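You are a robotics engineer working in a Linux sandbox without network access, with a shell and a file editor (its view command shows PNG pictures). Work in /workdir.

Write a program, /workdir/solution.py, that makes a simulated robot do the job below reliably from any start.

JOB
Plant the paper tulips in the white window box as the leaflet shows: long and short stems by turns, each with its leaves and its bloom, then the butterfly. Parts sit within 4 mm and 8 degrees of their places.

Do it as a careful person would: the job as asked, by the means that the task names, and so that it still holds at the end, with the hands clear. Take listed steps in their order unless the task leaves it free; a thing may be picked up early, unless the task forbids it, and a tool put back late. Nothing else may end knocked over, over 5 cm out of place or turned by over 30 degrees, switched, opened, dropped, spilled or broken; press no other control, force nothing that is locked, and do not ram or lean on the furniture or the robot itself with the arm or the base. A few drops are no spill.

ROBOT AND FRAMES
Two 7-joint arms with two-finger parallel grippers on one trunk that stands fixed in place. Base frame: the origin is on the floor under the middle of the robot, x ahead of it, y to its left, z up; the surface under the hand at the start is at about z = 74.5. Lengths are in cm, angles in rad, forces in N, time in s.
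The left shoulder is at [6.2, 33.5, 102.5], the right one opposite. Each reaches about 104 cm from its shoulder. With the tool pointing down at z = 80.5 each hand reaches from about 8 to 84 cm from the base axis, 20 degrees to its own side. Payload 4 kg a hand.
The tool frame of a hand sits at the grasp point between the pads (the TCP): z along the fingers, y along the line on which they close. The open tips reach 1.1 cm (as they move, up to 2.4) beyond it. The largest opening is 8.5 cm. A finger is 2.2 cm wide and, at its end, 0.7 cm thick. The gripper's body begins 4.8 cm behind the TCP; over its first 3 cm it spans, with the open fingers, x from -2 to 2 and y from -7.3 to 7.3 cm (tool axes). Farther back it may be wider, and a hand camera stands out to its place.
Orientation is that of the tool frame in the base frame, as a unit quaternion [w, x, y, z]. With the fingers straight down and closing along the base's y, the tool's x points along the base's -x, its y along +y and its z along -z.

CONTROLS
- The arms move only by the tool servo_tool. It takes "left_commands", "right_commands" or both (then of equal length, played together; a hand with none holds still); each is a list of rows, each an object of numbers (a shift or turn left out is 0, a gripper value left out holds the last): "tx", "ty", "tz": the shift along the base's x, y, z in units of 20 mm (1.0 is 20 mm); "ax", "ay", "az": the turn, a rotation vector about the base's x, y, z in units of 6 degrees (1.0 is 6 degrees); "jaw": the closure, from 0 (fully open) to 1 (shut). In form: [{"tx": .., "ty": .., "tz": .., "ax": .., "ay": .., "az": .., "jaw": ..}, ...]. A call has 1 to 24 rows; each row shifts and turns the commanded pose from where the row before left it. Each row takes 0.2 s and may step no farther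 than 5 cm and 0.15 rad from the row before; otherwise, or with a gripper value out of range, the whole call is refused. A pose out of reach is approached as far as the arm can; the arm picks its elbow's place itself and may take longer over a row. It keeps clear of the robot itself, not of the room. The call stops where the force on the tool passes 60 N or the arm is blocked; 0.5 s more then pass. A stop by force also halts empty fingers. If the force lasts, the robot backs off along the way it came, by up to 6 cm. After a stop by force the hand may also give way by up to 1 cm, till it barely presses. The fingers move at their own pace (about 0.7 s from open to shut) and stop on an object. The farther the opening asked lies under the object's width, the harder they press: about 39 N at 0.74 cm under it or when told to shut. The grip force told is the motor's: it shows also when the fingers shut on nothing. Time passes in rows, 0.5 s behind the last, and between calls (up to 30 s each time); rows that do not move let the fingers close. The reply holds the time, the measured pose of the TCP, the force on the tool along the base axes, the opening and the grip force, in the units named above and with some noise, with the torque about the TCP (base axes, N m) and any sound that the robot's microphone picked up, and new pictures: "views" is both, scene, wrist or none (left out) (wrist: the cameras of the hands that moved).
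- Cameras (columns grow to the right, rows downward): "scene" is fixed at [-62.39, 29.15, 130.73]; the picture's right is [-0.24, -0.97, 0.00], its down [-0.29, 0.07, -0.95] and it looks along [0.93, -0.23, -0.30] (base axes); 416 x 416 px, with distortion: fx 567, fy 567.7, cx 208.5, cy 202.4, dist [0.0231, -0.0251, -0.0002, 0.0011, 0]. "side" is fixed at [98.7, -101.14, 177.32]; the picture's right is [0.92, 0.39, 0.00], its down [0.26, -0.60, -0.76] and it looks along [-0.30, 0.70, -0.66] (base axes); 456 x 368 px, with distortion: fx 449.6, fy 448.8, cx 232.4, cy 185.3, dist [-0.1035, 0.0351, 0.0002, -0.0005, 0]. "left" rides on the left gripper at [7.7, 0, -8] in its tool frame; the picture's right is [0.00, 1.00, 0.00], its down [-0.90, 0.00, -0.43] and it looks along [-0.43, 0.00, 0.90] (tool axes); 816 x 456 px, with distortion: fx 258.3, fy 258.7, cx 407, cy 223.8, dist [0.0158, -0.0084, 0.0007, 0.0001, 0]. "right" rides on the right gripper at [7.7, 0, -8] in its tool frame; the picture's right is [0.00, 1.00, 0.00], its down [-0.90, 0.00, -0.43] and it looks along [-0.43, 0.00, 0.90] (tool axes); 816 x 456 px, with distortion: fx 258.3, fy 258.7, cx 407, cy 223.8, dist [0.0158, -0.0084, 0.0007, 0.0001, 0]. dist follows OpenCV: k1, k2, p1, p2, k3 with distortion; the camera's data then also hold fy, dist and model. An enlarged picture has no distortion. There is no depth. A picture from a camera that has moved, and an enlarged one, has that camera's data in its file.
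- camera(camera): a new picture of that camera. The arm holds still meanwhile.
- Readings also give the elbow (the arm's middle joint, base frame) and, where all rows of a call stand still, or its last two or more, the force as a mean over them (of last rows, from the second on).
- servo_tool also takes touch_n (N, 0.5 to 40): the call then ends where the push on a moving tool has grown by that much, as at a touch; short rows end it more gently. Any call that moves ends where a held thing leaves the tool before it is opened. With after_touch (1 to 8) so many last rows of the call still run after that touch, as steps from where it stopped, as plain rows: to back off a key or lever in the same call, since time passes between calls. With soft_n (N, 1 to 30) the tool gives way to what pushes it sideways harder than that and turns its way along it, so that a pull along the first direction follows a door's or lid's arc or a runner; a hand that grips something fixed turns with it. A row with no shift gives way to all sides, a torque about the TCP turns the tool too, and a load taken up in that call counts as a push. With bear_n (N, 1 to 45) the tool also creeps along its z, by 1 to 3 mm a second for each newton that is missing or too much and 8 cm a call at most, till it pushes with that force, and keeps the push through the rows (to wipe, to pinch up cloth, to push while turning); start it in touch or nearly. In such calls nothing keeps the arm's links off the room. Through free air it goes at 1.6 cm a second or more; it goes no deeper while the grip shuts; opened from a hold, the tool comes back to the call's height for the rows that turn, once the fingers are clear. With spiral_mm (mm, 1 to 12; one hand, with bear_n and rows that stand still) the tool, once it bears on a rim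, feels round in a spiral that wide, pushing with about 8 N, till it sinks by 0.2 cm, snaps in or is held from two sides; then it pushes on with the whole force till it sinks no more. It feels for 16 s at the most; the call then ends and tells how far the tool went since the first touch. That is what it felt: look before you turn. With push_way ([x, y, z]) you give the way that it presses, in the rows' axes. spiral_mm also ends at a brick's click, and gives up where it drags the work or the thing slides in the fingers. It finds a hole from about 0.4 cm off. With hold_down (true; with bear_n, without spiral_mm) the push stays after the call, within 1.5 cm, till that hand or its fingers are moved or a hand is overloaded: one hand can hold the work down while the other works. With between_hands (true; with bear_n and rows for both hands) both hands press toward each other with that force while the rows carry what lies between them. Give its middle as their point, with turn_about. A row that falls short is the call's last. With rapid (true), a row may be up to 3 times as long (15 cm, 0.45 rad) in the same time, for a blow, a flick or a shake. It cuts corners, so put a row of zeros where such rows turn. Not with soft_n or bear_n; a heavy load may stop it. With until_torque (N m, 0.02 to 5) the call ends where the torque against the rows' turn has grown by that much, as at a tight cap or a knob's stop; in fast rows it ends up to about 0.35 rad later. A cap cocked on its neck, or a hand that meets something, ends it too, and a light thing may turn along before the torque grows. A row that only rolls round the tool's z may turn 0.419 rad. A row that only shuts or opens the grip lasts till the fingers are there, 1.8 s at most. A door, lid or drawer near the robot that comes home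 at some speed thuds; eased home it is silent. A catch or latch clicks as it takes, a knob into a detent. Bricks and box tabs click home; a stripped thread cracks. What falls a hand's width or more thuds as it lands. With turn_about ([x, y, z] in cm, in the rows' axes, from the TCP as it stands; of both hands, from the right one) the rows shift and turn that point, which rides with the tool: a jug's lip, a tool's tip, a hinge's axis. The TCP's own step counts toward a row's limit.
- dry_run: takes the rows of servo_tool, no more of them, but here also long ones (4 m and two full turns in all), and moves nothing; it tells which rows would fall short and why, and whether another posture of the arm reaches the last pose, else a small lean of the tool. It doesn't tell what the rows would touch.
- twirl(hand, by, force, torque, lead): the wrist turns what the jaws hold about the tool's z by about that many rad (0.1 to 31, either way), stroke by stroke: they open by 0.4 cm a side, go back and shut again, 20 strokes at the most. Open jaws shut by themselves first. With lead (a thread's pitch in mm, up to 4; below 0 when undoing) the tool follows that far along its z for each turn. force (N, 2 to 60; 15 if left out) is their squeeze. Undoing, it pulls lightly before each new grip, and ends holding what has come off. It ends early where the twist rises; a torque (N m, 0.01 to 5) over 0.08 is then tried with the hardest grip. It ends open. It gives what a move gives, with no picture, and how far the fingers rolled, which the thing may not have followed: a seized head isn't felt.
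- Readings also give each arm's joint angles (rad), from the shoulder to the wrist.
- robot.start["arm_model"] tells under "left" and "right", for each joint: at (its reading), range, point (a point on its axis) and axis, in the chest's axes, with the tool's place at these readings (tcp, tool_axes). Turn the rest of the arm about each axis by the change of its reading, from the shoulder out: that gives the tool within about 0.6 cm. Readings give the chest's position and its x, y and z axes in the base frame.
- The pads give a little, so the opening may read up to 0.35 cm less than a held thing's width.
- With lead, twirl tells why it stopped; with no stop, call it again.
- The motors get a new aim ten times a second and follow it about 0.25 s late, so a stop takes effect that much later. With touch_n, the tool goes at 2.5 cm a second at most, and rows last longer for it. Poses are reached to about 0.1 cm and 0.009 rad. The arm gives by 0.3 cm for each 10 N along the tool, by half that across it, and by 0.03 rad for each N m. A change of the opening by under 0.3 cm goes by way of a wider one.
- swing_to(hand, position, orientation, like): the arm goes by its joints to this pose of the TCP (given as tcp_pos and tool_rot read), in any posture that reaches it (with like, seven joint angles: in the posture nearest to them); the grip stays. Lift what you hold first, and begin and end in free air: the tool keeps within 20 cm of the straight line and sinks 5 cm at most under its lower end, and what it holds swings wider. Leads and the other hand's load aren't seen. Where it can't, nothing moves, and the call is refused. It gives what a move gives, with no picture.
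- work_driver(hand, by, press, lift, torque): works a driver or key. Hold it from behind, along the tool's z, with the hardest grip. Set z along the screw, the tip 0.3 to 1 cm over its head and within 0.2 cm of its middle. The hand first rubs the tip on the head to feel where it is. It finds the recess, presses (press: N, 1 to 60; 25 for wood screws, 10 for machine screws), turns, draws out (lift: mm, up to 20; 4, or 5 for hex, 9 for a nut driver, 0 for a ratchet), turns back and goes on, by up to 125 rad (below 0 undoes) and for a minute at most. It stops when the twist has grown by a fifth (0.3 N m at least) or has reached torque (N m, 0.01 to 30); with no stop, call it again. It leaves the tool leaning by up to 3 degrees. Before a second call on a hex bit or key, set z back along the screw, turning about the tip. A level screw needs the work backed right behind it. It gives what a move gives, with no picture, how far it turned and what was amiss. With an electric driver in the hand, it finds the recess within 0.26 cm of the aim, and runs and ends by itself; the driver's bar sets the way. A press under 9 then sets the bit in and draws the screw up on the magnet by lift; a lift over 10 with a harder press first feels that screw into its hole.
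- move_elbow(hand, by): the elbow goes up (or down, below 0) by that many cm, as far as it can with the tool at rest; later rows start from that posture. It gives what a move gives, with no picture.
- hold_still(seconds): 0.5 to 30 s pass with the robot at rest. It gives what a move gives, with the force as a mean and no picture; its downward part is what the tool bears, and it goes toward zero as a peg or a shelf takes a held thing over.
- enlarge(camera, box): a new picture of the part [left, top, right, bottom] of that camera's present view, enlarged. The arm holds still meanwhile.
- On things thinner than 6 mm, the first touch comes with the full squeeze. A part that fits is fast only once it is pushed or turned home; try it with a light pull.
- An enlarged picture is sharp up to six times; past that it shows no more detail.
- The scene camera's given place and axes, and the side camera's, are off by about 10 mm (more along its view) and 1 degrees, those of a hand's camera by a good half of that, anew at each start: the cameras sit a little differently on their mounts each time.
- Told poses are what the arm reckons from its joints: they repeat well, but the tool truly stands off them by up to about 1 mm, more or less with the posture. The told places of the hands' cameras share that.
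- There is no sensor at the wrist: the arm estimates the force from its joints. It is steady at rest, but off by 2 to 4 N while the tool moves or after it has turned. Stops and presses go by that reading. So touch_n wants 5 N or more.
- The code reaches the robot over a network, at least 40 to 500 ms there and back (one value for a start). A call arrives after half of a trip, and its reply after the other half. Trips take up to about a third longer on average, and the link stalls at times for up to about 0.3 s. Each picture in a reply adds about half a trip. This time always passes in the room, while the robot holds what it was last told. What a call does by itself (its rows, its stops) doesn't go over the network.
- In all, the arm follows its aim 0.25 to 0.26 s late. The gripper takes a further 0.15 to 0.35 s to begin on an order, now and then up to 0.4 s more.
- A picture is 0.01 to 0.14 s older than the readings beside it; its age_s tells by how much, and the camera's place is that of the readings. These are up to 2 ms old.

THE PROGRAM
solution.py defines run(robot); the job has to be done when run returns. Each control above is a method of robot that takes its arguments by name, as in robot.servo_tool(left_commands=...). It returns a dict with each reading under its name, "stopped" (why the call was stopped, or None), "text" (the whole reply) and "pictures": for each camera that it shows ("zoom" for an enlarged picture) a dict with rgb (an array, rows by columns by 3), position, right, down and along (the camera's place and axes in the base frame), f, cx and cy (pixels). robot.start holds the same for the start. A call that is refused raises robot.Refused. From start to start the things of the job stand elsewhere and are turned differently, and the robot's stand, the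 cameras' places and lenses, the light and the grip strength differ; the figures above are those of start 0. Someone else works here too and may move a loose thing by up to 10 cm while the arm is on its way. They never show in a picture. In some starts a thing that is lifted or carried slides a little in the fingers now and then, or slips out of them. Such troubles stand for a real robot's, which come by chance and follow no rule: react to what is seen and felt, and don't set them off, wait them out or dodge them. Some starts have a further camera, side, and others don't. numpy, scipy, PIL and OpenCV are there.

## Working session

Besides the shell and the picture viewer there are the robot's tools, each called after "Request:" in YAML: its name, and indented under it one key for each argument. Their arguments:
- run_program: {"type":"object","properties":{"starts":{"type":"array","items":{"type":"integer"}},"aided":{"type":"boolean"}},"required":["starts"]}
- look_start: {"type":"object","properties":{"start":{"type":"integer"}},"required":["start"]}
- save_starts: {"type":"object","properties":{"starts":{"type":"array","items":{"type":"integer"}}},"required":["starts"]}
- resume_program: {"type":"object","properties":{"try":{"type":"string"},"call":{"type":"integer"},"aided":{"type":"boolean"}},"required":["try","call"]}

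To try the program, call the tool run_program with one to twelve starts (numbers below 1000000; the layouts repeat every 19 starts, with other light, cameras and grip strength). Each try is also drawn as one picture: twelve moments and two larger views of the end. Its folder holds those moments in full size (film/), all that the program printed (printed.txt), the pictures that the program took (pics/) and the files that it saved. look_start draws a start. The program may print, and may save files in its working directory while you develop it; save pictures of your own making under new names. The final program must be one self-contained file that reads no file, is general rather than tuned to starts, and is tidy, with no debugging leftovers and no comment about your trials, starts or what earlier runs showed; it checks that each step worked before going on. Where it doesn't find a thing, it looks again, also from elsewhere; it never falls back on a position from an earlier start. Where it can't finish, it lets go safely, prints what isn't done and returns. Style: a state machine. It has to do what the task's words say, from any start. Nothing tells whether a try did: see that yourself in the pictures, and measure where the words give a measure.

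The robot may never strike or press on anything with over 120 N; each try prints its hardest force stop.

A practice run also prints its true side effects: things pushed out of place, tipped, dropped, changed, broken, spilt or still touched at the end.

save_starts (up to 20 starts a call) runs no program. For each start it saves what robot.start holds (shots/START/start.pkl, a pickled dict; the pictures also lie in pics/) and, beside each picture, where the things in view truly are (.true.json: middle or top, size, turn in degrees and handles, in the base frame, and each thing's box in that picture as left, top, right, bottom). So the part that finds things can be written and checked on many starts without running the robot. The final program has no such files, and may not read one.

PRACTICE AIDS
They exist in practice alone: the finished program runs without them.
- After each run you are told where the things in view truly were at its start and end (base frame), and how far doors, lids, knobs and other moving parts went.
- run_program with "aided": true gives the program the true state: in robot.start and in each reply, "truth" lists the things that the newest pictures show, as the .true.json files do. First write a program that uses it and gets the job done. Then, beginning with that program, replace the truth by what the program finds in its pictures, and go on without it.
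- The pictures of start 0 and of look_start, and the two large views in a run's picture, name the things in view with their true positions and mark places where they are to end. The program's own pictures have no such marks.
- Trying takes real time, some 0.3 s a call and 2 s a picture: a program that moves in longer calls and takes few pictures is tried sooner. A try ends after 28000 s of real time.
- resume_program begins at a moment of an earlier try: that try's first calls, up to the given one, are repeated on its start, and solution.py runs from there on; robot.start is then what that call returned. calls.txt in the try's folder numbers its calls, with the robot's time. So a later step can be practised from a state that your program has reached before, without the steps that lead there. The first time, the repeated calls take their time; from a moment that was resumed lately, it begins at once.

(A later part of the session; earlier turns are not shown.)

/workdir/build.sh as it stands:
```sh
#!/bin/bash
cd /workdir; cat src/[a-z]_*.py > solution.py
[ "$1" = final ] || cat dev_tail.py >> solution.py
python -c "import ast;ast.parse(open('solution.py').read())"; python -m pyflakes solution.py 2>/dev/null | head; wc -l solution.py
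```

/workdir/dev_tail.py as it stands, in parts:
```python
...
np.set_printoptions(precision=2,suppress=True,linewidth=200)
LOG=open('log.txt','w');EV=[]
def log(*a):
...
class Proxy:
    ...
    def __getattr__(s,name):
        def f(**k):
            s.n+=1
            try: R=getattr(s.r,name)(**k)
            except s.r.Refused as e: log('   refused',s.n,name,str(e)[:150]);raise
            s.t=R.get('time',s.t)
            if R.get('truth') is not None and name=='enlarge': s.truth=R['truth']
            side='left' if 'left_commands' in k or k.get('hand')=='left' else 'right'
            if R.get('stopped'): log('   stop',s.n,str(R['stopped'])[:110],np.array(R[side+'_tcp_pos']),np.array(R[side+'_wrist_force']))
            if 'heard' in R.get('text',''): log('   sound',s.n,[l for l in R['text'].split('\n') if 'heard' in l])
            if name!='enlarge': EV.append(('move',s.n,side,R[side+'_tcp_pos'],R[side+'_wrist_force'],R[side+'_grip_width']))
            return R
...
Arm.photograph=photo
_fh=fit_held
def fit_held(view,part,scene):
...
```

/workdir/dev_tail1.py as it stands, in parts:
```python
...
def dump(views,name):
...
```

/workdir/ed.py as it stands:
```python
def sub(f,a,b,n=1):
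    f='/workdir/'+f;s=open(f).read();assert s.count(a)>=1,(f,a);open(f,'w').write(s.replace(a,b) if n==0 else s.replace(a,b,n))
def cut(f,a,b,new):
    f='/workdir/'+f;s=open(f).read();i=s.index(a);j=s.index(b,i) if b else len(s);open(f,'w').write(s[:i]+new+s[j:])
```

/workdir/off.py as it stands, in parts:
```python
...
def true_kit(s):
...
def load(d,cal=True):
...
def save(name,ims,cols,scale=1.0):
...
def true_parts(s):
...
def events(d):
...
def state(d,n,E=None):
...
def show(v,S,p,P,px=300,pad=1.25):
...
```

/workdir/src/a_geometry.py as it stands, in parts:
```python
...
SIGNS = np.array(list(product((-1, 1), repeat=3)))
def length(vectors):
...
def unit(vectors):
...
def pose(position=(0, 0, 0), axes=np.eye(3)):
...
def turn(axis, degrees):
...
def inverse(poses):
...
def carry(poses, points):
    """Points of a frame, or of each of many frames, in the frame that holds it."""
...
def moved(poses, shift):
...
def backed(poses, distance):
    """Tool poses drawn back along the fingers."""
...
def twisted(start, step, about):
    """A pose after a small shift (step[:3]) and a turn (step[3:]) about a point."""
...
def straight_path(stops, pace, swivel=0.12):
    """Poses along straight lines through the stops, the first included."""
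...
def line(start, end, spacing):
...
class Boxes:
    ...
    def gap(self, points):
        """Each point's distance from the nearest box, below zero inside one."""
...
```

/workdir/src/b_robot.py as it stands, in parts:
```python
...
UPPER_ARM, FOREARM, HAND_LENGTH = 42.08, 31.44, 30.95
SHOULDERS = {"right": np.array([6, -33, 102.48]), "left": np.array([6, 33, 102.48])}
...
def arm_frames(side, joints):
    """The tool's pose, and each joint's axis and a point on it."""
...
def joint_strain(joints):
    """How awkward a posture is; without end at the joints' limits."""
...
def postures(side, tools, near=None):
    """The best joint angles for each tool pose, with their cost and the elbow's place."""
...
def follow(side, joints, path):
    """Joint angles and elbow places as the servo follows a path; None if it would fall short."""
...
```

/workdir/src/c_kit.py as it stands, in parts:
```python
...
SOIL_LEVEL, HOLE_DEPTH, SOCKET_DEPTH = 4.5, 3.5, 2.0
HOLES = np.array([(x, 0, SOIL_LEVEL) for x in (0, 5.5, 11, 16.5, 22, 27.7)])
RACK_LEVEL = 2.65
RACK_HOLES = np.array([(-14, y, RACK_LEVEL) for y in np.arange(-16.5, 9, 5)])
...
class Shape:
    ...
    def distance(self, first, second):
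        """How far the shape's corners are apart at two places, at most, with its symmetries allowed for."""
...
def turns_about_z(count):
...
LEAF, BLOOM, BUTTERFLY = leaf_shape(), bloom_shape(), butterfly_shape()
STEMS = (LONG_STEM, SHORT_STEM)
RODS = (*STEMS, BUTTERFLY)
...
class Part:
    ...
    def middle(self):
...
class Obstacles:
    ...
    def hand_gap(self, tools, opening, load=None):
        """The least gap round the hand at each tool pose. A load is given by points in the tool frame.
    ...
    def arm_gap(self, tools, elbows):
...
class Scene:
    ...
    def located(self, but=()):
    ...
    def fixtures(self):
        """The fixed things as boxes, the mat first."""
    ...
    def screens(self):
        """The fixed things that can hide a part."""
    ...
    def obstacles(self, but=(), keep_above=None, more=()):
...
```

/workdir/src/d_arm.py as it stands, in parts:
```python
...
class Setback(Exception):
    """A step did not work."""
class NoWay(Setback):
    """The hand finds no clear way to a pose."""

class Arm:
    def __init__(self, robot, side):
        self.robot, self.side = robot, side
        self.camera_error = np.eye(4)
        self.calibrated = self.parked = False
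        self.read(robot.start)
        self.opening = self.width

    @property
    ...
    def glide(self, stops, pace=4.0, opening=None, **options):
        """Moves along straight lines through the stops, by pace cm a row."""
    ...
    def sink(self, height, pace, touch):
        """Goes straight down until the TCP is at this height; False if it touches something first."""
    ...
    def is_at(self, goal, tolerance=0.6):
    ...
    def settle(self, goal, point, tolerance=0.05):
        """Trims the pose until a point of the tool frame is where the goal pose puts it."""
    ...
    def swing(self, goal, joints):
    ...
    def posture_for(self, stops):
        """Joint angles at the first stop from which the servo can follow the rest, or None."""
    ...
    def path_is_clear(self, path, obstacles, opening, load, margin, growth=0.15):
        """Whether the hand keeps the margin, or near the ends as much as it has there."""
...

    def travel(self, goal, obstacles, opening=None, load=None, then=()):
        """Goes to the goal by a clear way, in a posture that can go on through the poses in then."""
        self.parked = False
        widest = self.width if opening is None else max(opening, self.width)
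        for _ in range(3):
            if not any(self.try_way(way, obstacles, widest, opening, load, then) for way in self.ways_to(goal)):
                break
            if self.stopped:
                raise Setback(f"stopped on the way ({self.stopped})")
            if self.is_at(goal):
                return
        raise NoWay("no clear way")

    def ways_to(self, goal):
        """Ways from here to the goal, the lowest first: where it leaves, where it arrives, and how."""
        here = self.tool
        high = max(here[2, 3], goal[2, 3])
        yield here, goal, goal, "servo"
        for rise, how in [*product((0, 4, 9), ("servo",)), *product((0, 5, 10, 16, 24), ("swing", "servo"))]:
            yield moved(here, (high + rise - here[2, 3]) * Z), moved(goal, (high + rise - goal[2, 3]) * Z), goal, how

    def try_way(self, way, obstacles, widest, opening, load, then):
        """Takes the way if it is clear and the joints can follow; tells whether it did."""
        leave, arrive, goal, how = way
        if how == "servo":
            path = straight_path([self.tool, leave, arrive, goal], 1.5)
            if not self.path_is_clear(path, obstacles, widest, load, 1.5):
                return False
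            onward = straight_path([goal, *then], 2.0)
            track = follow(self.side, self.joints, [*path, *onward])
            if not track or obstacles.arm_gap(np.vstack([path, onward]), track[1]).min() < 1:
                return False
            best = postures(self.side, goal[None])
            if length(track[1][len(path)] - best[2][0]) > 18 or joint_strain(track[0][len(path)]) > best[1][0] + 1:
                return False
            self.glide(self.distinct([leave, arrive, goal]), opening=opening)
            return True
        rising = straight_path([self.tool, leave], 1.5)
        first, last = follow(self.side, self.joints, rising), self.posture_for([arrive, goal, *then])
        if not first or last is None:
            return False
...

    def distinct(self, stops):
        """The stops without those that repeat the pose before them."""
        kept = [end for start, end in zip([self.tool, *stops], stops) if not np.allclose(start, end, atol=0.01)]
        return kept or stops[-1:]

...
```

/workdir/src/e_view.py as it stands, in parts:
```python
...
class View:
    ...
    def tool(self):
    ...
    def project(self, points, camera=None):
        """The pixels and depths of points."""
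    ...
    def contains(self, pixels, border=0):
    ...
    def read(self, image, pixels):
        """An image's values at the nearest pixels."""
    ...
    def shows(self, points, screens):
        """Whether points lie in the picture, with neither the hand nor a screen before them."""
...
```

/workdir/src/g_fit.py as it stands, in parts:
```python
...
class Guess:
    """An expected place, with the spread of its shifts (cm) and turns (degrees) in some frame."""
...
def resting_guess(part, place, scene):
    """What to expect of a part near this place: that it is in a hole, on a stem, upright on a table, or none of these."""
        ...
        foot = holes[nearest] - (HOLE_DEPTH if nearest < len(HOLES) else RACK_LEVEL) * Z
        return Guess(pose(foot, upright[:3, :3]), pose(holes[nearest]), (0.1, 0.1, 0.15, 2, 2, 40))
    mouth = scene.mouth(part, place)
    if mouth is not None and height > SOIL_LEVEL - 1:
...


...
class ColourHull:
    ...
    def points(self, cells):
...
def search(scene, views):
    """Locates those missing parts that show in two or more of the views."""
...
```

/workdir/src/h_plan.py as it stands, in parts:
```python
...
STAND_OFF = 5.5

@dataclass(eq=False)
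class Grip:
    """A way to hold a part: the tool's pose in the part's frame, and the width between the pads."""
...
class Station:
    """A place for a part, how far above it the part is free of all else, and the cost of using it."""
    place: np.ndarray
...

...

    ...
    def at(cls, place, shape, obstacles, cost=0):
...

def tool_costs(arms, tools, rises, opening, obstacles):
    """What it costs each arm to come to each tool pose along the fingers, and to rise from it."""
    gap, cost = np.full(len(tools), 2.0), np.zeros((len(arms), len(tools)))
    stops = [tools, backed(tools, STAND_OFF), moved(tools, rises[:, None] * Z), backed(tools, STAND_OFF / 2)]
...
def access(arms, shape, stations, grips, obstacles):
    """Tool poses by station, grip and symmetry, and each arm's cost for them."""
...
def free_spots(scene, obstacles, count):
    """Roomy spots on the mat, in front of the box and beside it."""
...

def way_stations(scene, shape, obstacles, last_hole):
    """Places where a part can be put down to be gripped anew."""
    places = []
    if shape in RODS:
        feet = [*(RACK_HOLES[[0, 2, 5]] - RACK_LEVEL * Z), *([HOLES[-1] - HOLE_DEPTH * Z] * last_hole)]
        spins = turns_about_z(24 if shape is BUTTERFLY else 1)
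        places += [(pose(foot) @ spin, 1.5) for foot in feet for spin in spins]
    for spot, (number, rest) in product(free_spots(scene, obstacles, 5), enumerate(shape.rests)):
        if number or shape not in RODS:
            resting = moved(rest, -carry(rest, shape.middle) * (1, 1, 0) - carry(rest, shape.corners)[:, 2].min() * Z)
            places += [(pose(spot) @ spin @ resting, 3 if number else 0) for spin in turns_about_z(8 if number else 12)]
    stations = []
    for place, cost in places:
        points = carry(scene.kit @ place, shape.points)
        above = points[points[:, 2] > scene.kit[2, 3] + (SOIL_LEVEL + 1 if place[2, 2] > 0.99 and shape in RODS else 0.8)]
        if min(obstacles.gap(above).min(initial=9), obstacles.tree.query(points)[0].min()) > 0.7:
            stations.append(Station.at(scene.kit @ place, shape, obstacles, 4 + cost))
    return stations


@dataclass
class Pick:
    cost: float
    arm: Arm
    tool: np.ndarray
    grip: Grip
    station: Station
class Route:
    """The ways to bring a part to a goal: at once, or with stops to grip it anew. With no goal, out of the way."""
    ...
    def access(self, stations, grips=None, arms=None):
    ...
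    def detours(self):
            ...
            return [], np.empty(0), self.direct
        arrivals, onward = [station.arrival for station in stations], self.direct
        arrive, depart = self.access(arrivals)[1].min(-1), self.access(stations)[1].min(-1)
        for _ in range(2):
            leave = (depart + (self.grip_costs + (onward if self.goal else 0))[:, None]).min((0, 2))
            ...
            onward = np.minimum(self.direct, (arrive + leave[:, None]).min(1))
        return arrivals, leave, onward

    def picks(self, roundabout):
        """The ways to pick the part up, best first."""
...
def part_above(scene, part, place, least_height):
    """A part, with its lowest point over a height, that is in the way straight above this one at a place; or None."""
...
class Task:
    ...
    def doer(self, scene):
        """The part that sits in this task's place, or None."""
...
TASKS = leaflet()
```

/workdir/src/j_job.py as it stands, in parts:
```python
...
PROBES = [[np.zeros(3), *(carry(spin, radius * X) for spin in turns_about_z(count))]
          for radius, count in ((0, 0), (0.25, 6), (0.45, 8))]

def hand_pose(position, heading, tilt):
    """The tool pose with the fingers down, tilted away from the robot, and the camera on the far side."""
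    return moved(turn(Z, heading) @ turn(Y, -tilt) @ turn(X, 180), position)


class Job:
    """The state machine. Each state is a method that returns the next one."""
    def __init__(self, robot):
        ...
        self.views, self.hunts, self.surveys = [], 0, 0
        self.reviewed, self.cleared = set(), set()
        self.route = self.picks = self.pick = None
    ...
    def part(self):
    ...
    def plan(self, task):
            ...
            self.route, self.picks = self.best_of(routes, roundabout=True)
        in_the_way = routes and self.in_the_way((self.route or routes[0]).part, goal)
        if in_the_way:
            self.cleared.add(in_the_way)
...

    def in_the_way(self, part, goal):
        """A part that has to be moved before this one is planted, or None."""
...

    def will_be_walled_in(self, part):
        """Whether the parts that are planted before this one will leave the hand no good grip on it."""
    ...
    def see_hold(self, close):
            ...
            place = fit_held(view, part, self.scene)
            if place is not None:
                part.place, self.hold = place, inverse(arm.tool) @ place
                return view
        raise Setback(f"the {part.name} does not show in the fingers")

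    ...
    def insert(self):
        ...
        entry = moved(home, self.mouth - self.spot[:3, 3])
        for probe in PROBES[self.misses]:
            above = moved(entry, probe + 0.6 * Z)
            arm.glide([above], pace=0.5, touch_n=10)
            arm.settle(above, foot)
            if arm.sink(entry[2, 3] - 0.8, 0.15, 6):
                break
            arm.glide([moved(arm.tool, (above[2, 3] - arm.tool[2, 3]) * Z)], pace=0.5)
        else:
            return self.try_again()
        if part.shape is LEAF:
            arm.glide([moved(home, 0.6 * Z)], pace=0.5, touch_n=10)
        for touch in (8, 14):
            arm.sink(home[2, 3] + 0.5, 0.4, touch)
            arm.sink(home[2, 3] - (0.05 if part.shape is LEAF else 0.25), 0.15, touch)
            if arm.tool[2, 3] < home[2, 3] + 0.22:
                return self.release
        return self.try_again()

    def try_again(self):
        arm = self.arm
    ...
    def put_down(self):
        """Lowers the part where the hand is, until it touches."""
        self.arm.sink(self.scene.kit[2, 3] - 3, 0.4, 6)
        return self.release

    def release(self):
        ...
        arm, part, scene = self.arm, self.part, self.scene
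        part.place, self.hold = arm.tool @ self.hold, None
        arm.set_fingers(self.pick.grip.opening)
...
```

View /workdir/tmp/a.png

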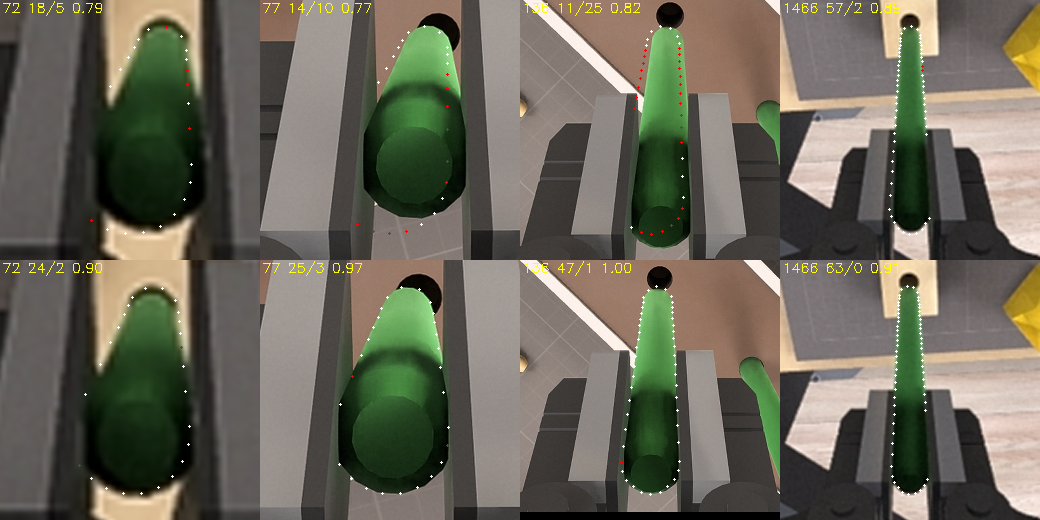

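```bash
cd /workdir; cat > t16.py <<'E'
exec(open('off.py').read())
d='runs/012_start0';E=events(d);n=max(k for k in E if k<=119);S,v,p,tr=state(d,n,E)
st=pickle.load(open('shots/0/start.pkl','rb'));J=Job(types.SimpleNamespace(start=st));J.scene=S;A=J.arm;A.calibrated=True
A.tool=v.tool;A.width=2.2;A.joints=postures('right',A.tool[None])[0][0];print(A.joints)
J.cleared=set(S.parts);print(J.plan(TASKS[5]).__name__,J.part.name)
k=J.picks[0];goal=backed(k.tool,STAND_OFF);ob=S.obstacles();then=[k.tool,moved(k.tool,k.station.rise*Z)]
print('best',postures('right',goal[None])[:2])
for leave,arrive,goal,how in A.ways_to(goal):
    if how=='servo':
        path=straight_path([A.tool,leave,arrive,goal],1.5);t=follow('right',A.joints,path)
        print(how,round(leave[2,3]),A.path_is_clear(path,ob,3.8,None,1.5),t and t[0][-1])
    else:
        rising=straight_path([A.tool,leave],1.5);first,last=follow('right',A.joints,rising),A.posture_for([arrive,goal,*then]);print(how,round(leave[2,3]),bool(first),last)
        if first and last is not None:
            fr=[arm_frames('right',j) for j in np.linspace(first[0][-1],last,40)];arc=np.array([f[0] for f in fr]);print('    ',ob.hand_gap(arc,3.8).min(),ob.arm_gap(arc,np.array([f[2][3] for f in fr])).min())
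d='runs/012_start12';E=events(d);n=max(E);S,v,p,tr=state(d,n,E);J.scene=S
for t in (TASKS[9],TASKS[15]):
    for p in S.located(but=[t.doer(S) for t in TASKS]):
        if p.name==t.name:
            R=Route(S,J.arms,p,S.kit@t.place);s=Station.at(p.place,p.shape,R.obstacles);c=R.access([s])[1]
            print(p.name,carry(inverse(S.kit),p.place[:3,3]),p.place[:3,2],'rise',s.rise,'feasible',np.isfinite(c).sum((1,2,3)),'direct',np.isfinite(R.direct).sum(1),len(R.picks(True)))
E
OMP_NUM_THREADS=1 timeout 550 python t16.py; tail -22 runs/012_start12/log.txt | cut -c1-180 | tail -9; grep -E "choose leaf|SETBACK no way" runs/012_start12/log.txt
```

```text
[ 0.4   1.13  0.    0.28 -0.01  1.75 -0.4 ]
take_arm leaf pair
best (array([[ 0.34,  1.16, -0.  ,  0.78,  0.79,  0.99, -1.48]]), array([0.21]))
servo 95 False [ 0.5   1.18  0.5   0.79  0.24  0.89 -1.26]
servo 95 False [ 0.49  1.18  0.47  0.79  0.28  0.89 -1.27]
servo 99 True None
servo 104 True None
swing 95 True [ 0.41  1.07  0.25  0.67  0.47  1.09 -1.24]
     0.11636900901794434 26.815200805664062
servo 95 False [ 0.49  1.18  0.47  0.79  0.28  0.89 -1.27]
swing 100 False [ 0.4   1.05  0.24  0.56  0.45  1.2  -1.16]
servo 100 True None
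swing 105 False [ 0.38  1.06  0.22  0.35  0.44  1.36 -1.07]
servo 105 True None
swing 111 False None
servo 111 True None
swing 119 False None
servo 119 True None
leaf pair [37.31 18.83  0.02] [-0.  0.  1.] rise 7.0 feasible [0 0] direct [0 0] 0
448 835s inspect missing ['butterfly'] cpu 4
457 835s choose -> hunt [] 
457 854s hunt missing ['butterfly'] cpu 6
466 854s choose -> hunt [] 
466 875s hunt missing ['butterfly'] cpu 11
475 875s choose -> hunt [] 
475 900s hunt missing ['butterfly'] cpu 7
484 900s choose SETBACK no way to fetch a butterfly
484 900s choose -> finish [] 
171 307s choose leaf pair [ 41.3 -20.4   2.8] cost 0.2 right w 2.55 tilt 54 az 28 
191 344s choose leaf pair [ 48.  -11.    2.8] cost 0.9 right w 2.55 tilt 54 az 4 
212 383s choose leaf pair [45.2 -4.7  2.8] cost 0.8 right w 2.55 tilt 41 az 1 
230 433s choose leaf pair [ 46.  -13.4   2.8] cost 0.5 right w 2.55 tilt 54 az 26 
249 464s choose leaf pair [43.9 11.7  2.8] cost 6.4 right w 0.7 tilt 48 az 51 cpu 18
267 511s choose leaf pair [ 46.1 -13.6   2.8] cost 0.8 right w 2.55 tilt 54 az 116 
290 546s choose SETBACK no way to fetch a leaf pair
484 900s choose SETBACK no way to fetch a butterfly
```

```bash
cd /workdir; cat > t17.py <<'E'
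exec(open('off.py').read())
d='runs/012_start12';E=events(d);S,v,p,tr=state(d,max(E),E)
p=[q for q in S.located() if q.shape is LEAF and q.middle[0]>97][0];ims=[]
print(carry(inverse(S.kit)@p.place,[(0,3.4,7),(0,-3.4,7)]))
vs=[state(d,n,E)[1] for n in sorted(E)[:10]+sorted(E)[-15:]]
vs=[v for v in vs if v.shows(p.middle[None],S.screens())[0]];vs.sort(key=lambda v:length(v.eye-p.middle))
for v in vs[:3]:
    im=v.rgb.copy()
    for pl,h in S.fixtures():
        C=carry(pl,SIGNS*h)
        if h.max()<25:
            for i,j in combinations(range(8),2):
                if (SIGNS[i]!=SIGNS[j]).sum()==1:
                    for a in v.project(line(C[i],C[j],.5))[0]: cv2.circle(im,tuple(np.clip(a,-9,999).astype(int).tolist()),0,(255,0,0))
    q=v.project(p.middle)[0];M=np.array([[2,0,200-2*q[0]],[0,2,200-2*q[1]]]);ims.append(cv2.warpAffine(im,M,(400,400),flags=cv2.INTER_CUBIC))
ims.append(cv2.resize(cv2.imread(glob.glob('shots/12/pics/*_scene.png')[0])[...,::-1],(400,400)))
save('a.png',ims,4)
for s in range(19):
    K=true_kit(s);print(s,[(carry(inverse(K),q.t['centre'])[:2].round().astype(int).tolist(),round(min(length(np.array(q.t['centre'])-SHOULDERS[a]) for a in SHOULDERS))) for q in true_parts(s) if min(length(np.array(q.t['centre'])-SHOULDERS[a]) for a in SHOULDERS)>93 or (carry(inverse(K),q.t['centre'])[1]>4 and q.shape not in STEMS)])
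E
OMP_NUM_THREADS=1 timeout 550 python t17.py
```

```text
[[37.01 15.45  7.03]
 [37.59 22.22  7.02]]
0 [([40, 16], 96), ([48, 5], 92), ([-18, 9], 52)]
1 [([18, 7], 82), ([39, 16], 100), ([9, 7], 76)]
2 [([43, 6], 91), ([-20, 14], 54)]
3 [([46, 4], 68)]
4 [([37, 7], 90), ([47, 15], 102), ([-11, 15], 65)]
5 [([45, 14], 100)]
6 []
7 [([40, 14], 99), ([49, 10], 103)]
8 [([24, 7], 80), ([45, 16], 101)]
9 [([55, -9], 93), ([48, 11], 99), ([-21, 12], 57)]
10 [([40, 13], 57)]
11 [([43, 17], 61), ([42, 7], 52)]
12 [([37, 19], 102), ([44, 12], 100)]
13 [([13, 7], 77), ([44, 17], 101)]
14 [([41, 13], 58)]
15 [([17, 8], 77), ([39, 5], 88)]
16 [([44, 18], 102), ([48, 11], 100)]
17 [([36, 6], 88), ([43, 12], 98)]
18 [([40, 6], 50)]
```

View /workdir/tmp/a.png

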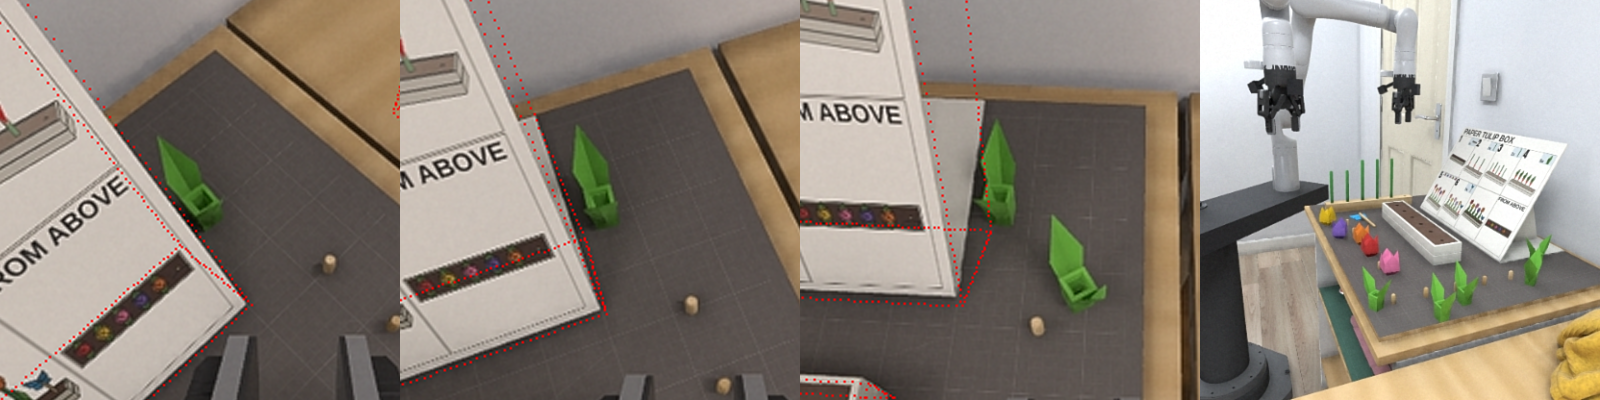

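```bash
cd /workdir; python - <<'E'
from ed import *
f='src/d_arm.py'
cut(f,'    def travel(self','    def distinct(','''    def travel(self, goal, obstacles, opening=None, load=None, then=()):
        """Goes to the goal by a clear way, in a posture that can go on through the poses in then."""
        self.parked = False
        hub = hand_pose((48, 0.4 * SHOULDERS[self.side][1], 114), 0, 10)
        if not (self.reach(goal, obstacles, opening, load, then) or
                self.posture_for([goal, *then]) is not None and not self.is_at(hub)
                and self.reach(hub, obstacles, None, load, ()) and self.reach(goal, obstacles, opening, load, then)):
            raise NoWay("no clear way")

    def reach(self, goal, obstacles, opening, load, then):
        widest = self.width if opening is None else max(opening, self.width)
        for _ in range(3):
            if not any(self.try_way(way, obstacles, widest, opening, load, then) for way in self.ways_to(goal)):
                break
            if self.stopped:
                raise Setback(f"stopped on the way ({self.stopped})")
            if self.is_at(goal):
                return True
        return False

    def raised(self, tool, height, lean):
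        """A tool pose raised to a height, and kept within reach by drawing it in and leaning it."""
        steps = 25 if height > tool[2, 3] else 0
        tool = moved(tool, (height - tool[2, 3]) * Z)
        for _ in range(steps):
            wrist = backed(tool, HAND_LENGTH)[:3, 3] - SHOULDERS[self.side]
            if length(wrist) > UPPER_ARM + FOREARM - 2.5:
                step = np.r_[(lean - 1) * unit(wrist * (1, 1, 0)), 0.05 * lean * np.cross(tool[:3, 2], unit(wrist))]
                tool = twisted(tool, step, tool[:3, 3])
        return tool

    def ways_to(self, goal):
        """Ways from here to the goal, the lowest first: where it leaves, where it arrives, and how."""
        high = max(self.tool[2, 3], goal[2, 3])
        yield self.tool, goal, goal, "servo"
        for rise, how in [*product((0, 4, 9), ("servo",)), *product((0, 5, 10, 16, 24), ("swing", "servo")),
                          *product((4, 10, 16), ("servo, however the joints end",))]:
            leans = [[self.raised(tool, high + rise, lean) for tool in (self.tool, goal)] for lean in (0.8, 0)]
            for leave, arrive in leans[:1 if np.allclose(*leans) else 2]:
                yield leave, arrive, goal, how

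    def try_way(self, way, obstacles, widest, opening, load, then):
        """Takes the way if it is clear and the joints can follow; tells whether it did."""
        leave, arrive, goal, how = way
        if how != "swing":
            path = straight_path([self.tool, leave, arrive, goal], 1.5)
            if not self.path_is_clear(path, obstacles, widest, load, 1.5):
                return False
            onward = straight_path([goal, *then], 2.0)
            track = follow(self.side, self.joints, [*path, *onward])
            if not track or obstacles.arm_gap(np.vstack([path, onward]), track[1]).min() < 1:
                return False
            _, strain, elbow = postures(self.side, goal[None])
            if how == "servo" and (length(track[1][len(path)] - elbow[0]) > 18 or joint_strain(track[0][len(path)]) > strain[0] + 1):
                return False
            self.glide(self.distinct([leave, arrive, goal]), opening=opening)
            return True
        rising = straight_path([self.tool, leave], 1.5)
        first, last = follow(self.side, self.joints, rising), self.posture_for([arrive, goal, *then])
        if not first or last is None:
            return False
        frames = [arm_frames(self.side, joints) for joints in np.linspace(first[0][-1], last, 40)]
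        arc, elbows = np.array([f[0] for f in frames]), np.array([f[2][3] for f in frames])
        path = np.vstack([rising, arc, straight_path([arrive, goal], 1.5)])
        if not self.path_is_clear(path, obstacles, widest, load, 2.5) or obstacles.arm_gap(arc, elbows).min() < 2:
            return False
        if not self.is_at(leave) and not self.glide([leave]):
            return True
        if not self.swing(arrive, last):
            return bool(self.stopped)
        self.glide([goal], opening=opening)
        return True

''')
j='src/j_job.py'
cut(j,'def hand_pose(','class Job','')
sub(f,'class Arm:','''def hand_pose(position, heading, tilt):
    """The tool pose with the fingers down, tilted away from the robot, and the camera on the far side."""
    return moved(turn(Z, heading) @ turn(Y, -tilt) @ turn(X, 180), position)


class Arm:''')
sub(j,'''            if place is not None:
                part.place, self.hold = place, inverse(arm.tool) @ place
                return view''','''            if place is not None:
                if close or part.shape.distance(place, part.place) > 1.2:
                    part.place, self.hold = place, inverse(arm.tool) @ place
                return view''')
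cut(j,'        for probe in PROBES[self.misses]:','    def try_again','''        for probe in PROBES[self.misses]:
            above = moved(entry, probe + 0.8 * Z)
            arm.glide([above], pace=0.5, touch_n=10)
            arm.settle(above, foot)
            if arm.sink(entry[2, 3] - 1.3, 0.15, 6):
                break
            arm.glide([moved(arm.tool, (above[2, 3] - arm.tool[2, 3]) * Z)], pace=0.5)
        else:
            return self.try_again()
        if part.shape is LEAF:
            arm.glide([moved(home, 0.6 * Z)], pace=0.5, touch_n=10)
        for touch in (6, 12):
            arm.sink(home[2, 3] + 0.5, 0.3, touch)
            arm.sink(home[2, 3] - (0.05 if part.shape is LEAF else 0.8), 0.15, touch)
            if arm.tool[2, 3] < home[2, 3] + 0.3:
                return self.release
        return self.release if part.shape in RODS and arm.tool[2, 3] < entry[2, 3] - 1.9 else self.try_again()

''')
sub(j,'''        in_the_way = routes and self.in_the_way((self.route or routes[0]).part, goal)
''','''        in_the_way = routes and self.in_the_way((self.route or routes[0]).part, goal, bool(self.picks))
''')
cut(j,'    def in_the_way(','    def will_be_walled_in','''    def in_the_way(self, part, goal, can_be_picked):
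        """A part that has to be moved before this one is planted, or None."""
        scene = self.scene
        above = part_above(scene, part, part.place, part.points[:, 2].min() + 1) or part_above(scene, part, goal, 0)
        if above:
            return above
        loose = [other for other in scene.located(but=[part, *(task.doer(scene) for task in TASKS)]) if other.shape not in STEMS]
        if not can_be_picked:
            near = [other for other in loose if length(other.middle - part.middle) < 10 and other not in self.cleared]
            return min(near, key=lambda other: length(other.middle - part.middle), default=None)
        for other in loose:
            if other not in self.foreseen:
                self.foreseen.add(other)
                if self.will_be_walled_in(other):
                    return other
        return None

''')
sub(j,'self.reviewed, self.cleared = set(), set()','self.reviewed, self.cleared, self.foreseen = set(), set(), set()')
t='dev_tail.py'
sub(t,"            s.n+=1\n","            s.n+=1\n            if s.t>LIMIT: raise RuntimeError('dev time limit')\n")
sub(t,"LOG=open(","LIMIT=1500\nLOG=open(")
sub(t,"str(R['stopped'])[:110]","str(R['stopped']).split(': ',1)[-1][:40]")
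sub(t,"_fh=fit_held","""_tr=Arm.travel;NW=[]
def travel(self,goal,obstacles,opening=None,load=None,then=()):
    st=(RB.n,self.side,self.tool,self.joints,self.width,goal,obstacles.solids.blocks,obstacles.points,opening,load,then)
    try: _tr(self,goal,obstacles,opening,load,then)
    except NoWay:
        log('   noway',len(NW),RB.n);NW.append(st)
        if len(NW)<40: pickle.dump(NW,open('noway.pkl','wb'))
        raise
Arm.travel=travel
_fh=fit_held""")
sub(t,"R[side+'_grip_width']))","R[side+'_grip_width'],R[side+'_joint angles'],R[side+'_tool_rot']))")
E
cat > t18.py <<'E'
exec(open('off.py').read())
d='runs/012_start12';E=events(d);ns=[n for n in sorted(E) if n>448]
S,v,p,tr=state(d,ns[-1],E);V=[state(d,n,E)[1] for n in ns];print([t for t in tr if 'butt' in t['name']] if not isinstance(tr,dict) else 0)
B=S.parts[15]
for W in (V[:3],V[:7],V):
    B.place=None;search(S,W);print(len(W),B.place if B.place is None else carry(inverse(S.kit),B.place[:3,3]))
P=S.kit@pose((-14,-16.5,0))@turn(Z,92);B.place=P
save('a.png',[show(v,S,B,P,200) for v in V if v.contains(v.project(B.middle)[0])][:6],6)
E
OMP_NUM_THREADS=1 timeout 550 python t18.py; ./build.sh
```

```text
[{'name': 'blue butterfly pick', 'centre': [39.9, 13.7, 81.2], 'size': [5.0, 1.7, 11.8], 'yaw': 47.0, 'tilt': 8, 'foot_top_z': [75.3, 87.2]}]
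3 None
7 None
15 None
2119 solution.py
```

View /workdir/tmp/a.png

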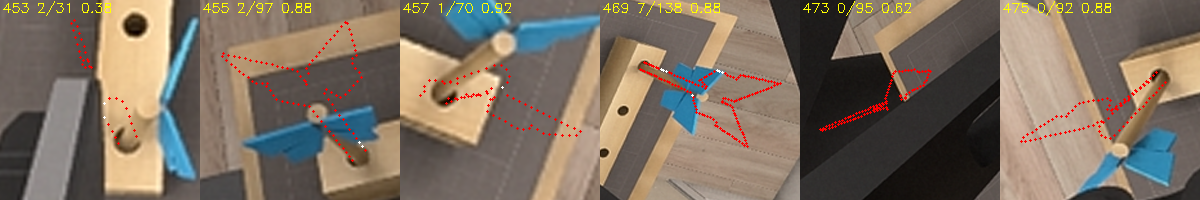

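```bash
cd /workdir; python - <<'E'
from ed import *
f='src/g_fit.py'
sub(f,'''        return Guess(pose(foot, upright[:3, :3]), pose(holes[nearest]), (0.1, 0.1, 0.15, 2, 2, 40))
''','''        if part.shape is BUTTERFLY and nearest >= len(HOLES):
            waist = foot + RACK_LEVEL / 2 * Z
            return Guess(pose(waist - RACK_LEVEL / 2 * place[:3, 2], place[:3, :3]), pose(waist), (0.1, 0.1, 0.15, 8, 8, 40))
        return Guess(pose(foot, upright[:3, :3]), pose(holes[nearest]), (0.1, 0.1, 0.15, 2, 2, 40))
''')
E
sed -i 's/else carry(inverse(S.kit),B.place\[:3,3\]))/else (carry(inverse(S.kit),B.place[:3,3]),B.place[2,:3]))/' t18.py; OMP_NUM_THREADS=1 timeout 550 python t18.py; ./build.sh; OMP_NUM_THREADS=1 timeout 500 python t2.py 0 | cut -c1-120
```

```text
[{'name': 'blue butterfly pick', 'centre': [39.9, 13.7, 81.2], 'size': [5.0, 1.7, 11.8], 'yaw': 47.0, 'tilt': 8, 'foot_top_z': [75.3, 87.2]}]
3 (array([-14.21, -16.51,   0.1 ]), array([ 0.01, -0.14,  0.99]))
7 (array([-14.22, -16.44,   0.1 ]), array([ 0.01, -0.14,  0.99]))
15 (array([-14.24, -16.44,   0.05]), array([ 0.  , -0.14,  0.99]))
2122 solution.py
/workdir/runs/010_start0 26.5 missing [] 179Traceback (most recent call last):
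  File "/workdir/t2.py", line 13, in <module>
    if e>.2 or q.place is None or len(p.views)<4 or q.shape.distance(p.place,off@q.place)>.35: print('   ',p.name,round(e,2),'tilt',round(tl),q.t['tilt'],len(p.views),'low %.2f'%carry(inverse(S.kit)@p.place,p.shape.corners)[:,2].min())
                                      ^^^^^^^
AttributeError: 'Part' object has no attribute 'views'
```

```bash
cd /workdir; python - <<'E'
from ed import *
f='src/h_plan.py'
cut(f,'''    """A place for a part, how far above it''','\n\ndef tool_costs','''    """A place for a part, how far above it the part is free of all else, the cost of using it,
    and the motion by which the part settles when it is let go there."""
    place: np.ndarray
    rise: float
    cost: float = 0
    settling: np.ndarray = field(default_factory=pose)

    @classmethod
    def at(cls, place, shape, obstacles, **details):
        rises = np.arange(1.5, 19, 0.5)
        gaps = obstacles.gap(carry(place, shape.points) + rises[:, None, None] * Z).min(1)
        return cls(place, rises[(gaps >= min(1.1, gaps.max() - 0.1)).argmax()], **details)
''')
cut(f,'def way_stations(','@dataclass\nclass Pick','''def way_stations(scene, shape, obstacles, last_hole):
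    """Places where a part can be put down to be gripped anew. One that is to lie is let go
    a little above the mat, which leaves the hand room. The butterfly leans in the rack's wide holes."""
    options = []
    if shape in RODS:
        waist, lean = pose(RACK_LEVEL / 2 * Z), turn(X, -8 if shape is BUTTERFLY else 0)
        for spin in turns_about_z(24 if shape is BUTTERFLY else 1):
            places = [pose(hole - RACK_LEVEL * Z) @ spin for hole in RACK_HOLES[[0, 2, 5]]]
            options += [(place, place @ waist @ lean @ inverse(waist), 5.5) for place in places]
            options += [(pose(HOLES[-1] - HOLE_DEPTH * Z) @ spin,) * 2 + (4.5,)] * last_hole
    for spot, (lying, rest) in product(free_spots(scene, obstacles, 5), enumerate(shape.rests)):
        resting = moved(rest, -carry(rest, shape.middle) * (1, 1, 0) - carry(rest, shape.corners)[:, 2].min() * Z)
        places = [pose(spot) @ spin @ resting for spin in turns_about_z(8 if lying else 12)]
        if lying or shape not in RODS:
            options += [(moved(place, 0.9 * Z), place, 7) if lying else (place, place, 4) for place in places]
    stations = []
    for place, rest, cost in options:
        points = carry(scene.kit @ rest, shape.points)
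        above = points[points[:, 2] > scene.kit[2, 3] + (SOIL_LEVEL + 1 if place[2, 2] > 0.99 and shape in RODS else 0.8)]
        if min(obstacles.gap(above).min(initial=9), obstacles.tree.query(points)[0].min()) > 0.7:
            settling = scene.kit @ rest @ inverse(scene.kit @ place)
            stations.append(Station.at(scene.kit @ place, shape, obstacles, cost=cost, settling=settling))
    return stations


''')
sub(f,'''        arrivals, onward = [station.arrival for station in stations], self.direct
        arrive, depart = self.access(arrivals)[1].min(-1), self.access(stations)[1].min(-1)
''','''        settled = [Station(station.settling @ station.place, station.rise) for station in stations]
        arrive, depart, onward = self.access(stations)[1].min(-1), self.access(settled)[1].min(-1), self.direct
''')
sub(f,'return arrivals, leave, onward','return stations, leave, onward')
j='src/j_job.py'
sub(j,'part.place, self.hold = arm.tool @ self.hold, None','part.place, self.hold = self.station.settling @ arm.tool @ self.hold, None')
sub(j,'''        self.arm.sink(self.scene.kit[2, 3] - 3, 0.4, 6)
''','''        self.arm.sink(self.scene.kit[2, 3] - 3, 0.4, 6)
        self.station = Station(self.arm.tool @ self.hold, 0)
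''')
sub('t2.py','p.views','p.sights',0)
E
./build.sh; (OMP_NUM_THREADS=1 timeout 500 python t2.py 0 > tmp/o0 & OMP_NUM_THREADS=1 timeout 500 python t2.py 1 > tmp/o1; wait); cat tmp/o0 tmp/o1 | cut -c1-110
```

```text
2125 solution.py
/workdir/runs/010_start0 32.2 missing [] 179
    butterfly 0.13 tilt 84 85 6 low 0.05
/workdir/runs/011_start1 35.2 missing [] 229
    butterfly 0.07 tilt 84 85 8 low -0.12
/workdir/runs/011_start16 26.9 missing [] 281
    butterfly 0.26 tilt 86 86 4 low -0.24
/workdir/runs/011_start2 28.7 missing [] 314
    butterfly 0.11 tilt 86 86 7 low -0.22
/workdir/runs/011_start8 29.9 missing [] 343
    leaf pair 0.09 tilt 107 107 8 low -2.35
    butterfly 0.26 tilt 79 79 5 low -0.47
/workdir/runs/010_start3 44.1 missing ['leaf pair'] 179
    butterfly 0.05 tilt 84 85 7 low -0.03
/workdir/runs/011_start13 28.2 missing ['butterfly'] 228
    long stem 0.05 tilt 4 3 7 low -0.04
    long stem 0.04 tilt 3 3 6 low -0.01
    leaf pair 0.08 tilt 108 108 7 low -2.46
/workdir/runs/011_start17 26.2 missing [] 278
    butterfly 0.15 tilt 89 88 7 low -1.05
/workdir/runs/011_start7 29.7 missing [] 309
    butterfly 0.13 tilt 88 88 6 low -0.95
/workdir/runs/011_start9 32.9 missing [] 340
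    leaf pair 0.12 tilt 106 106 7 low -2.47
    butterfly 0.06 tilt 88 88 6 low -0.95
```

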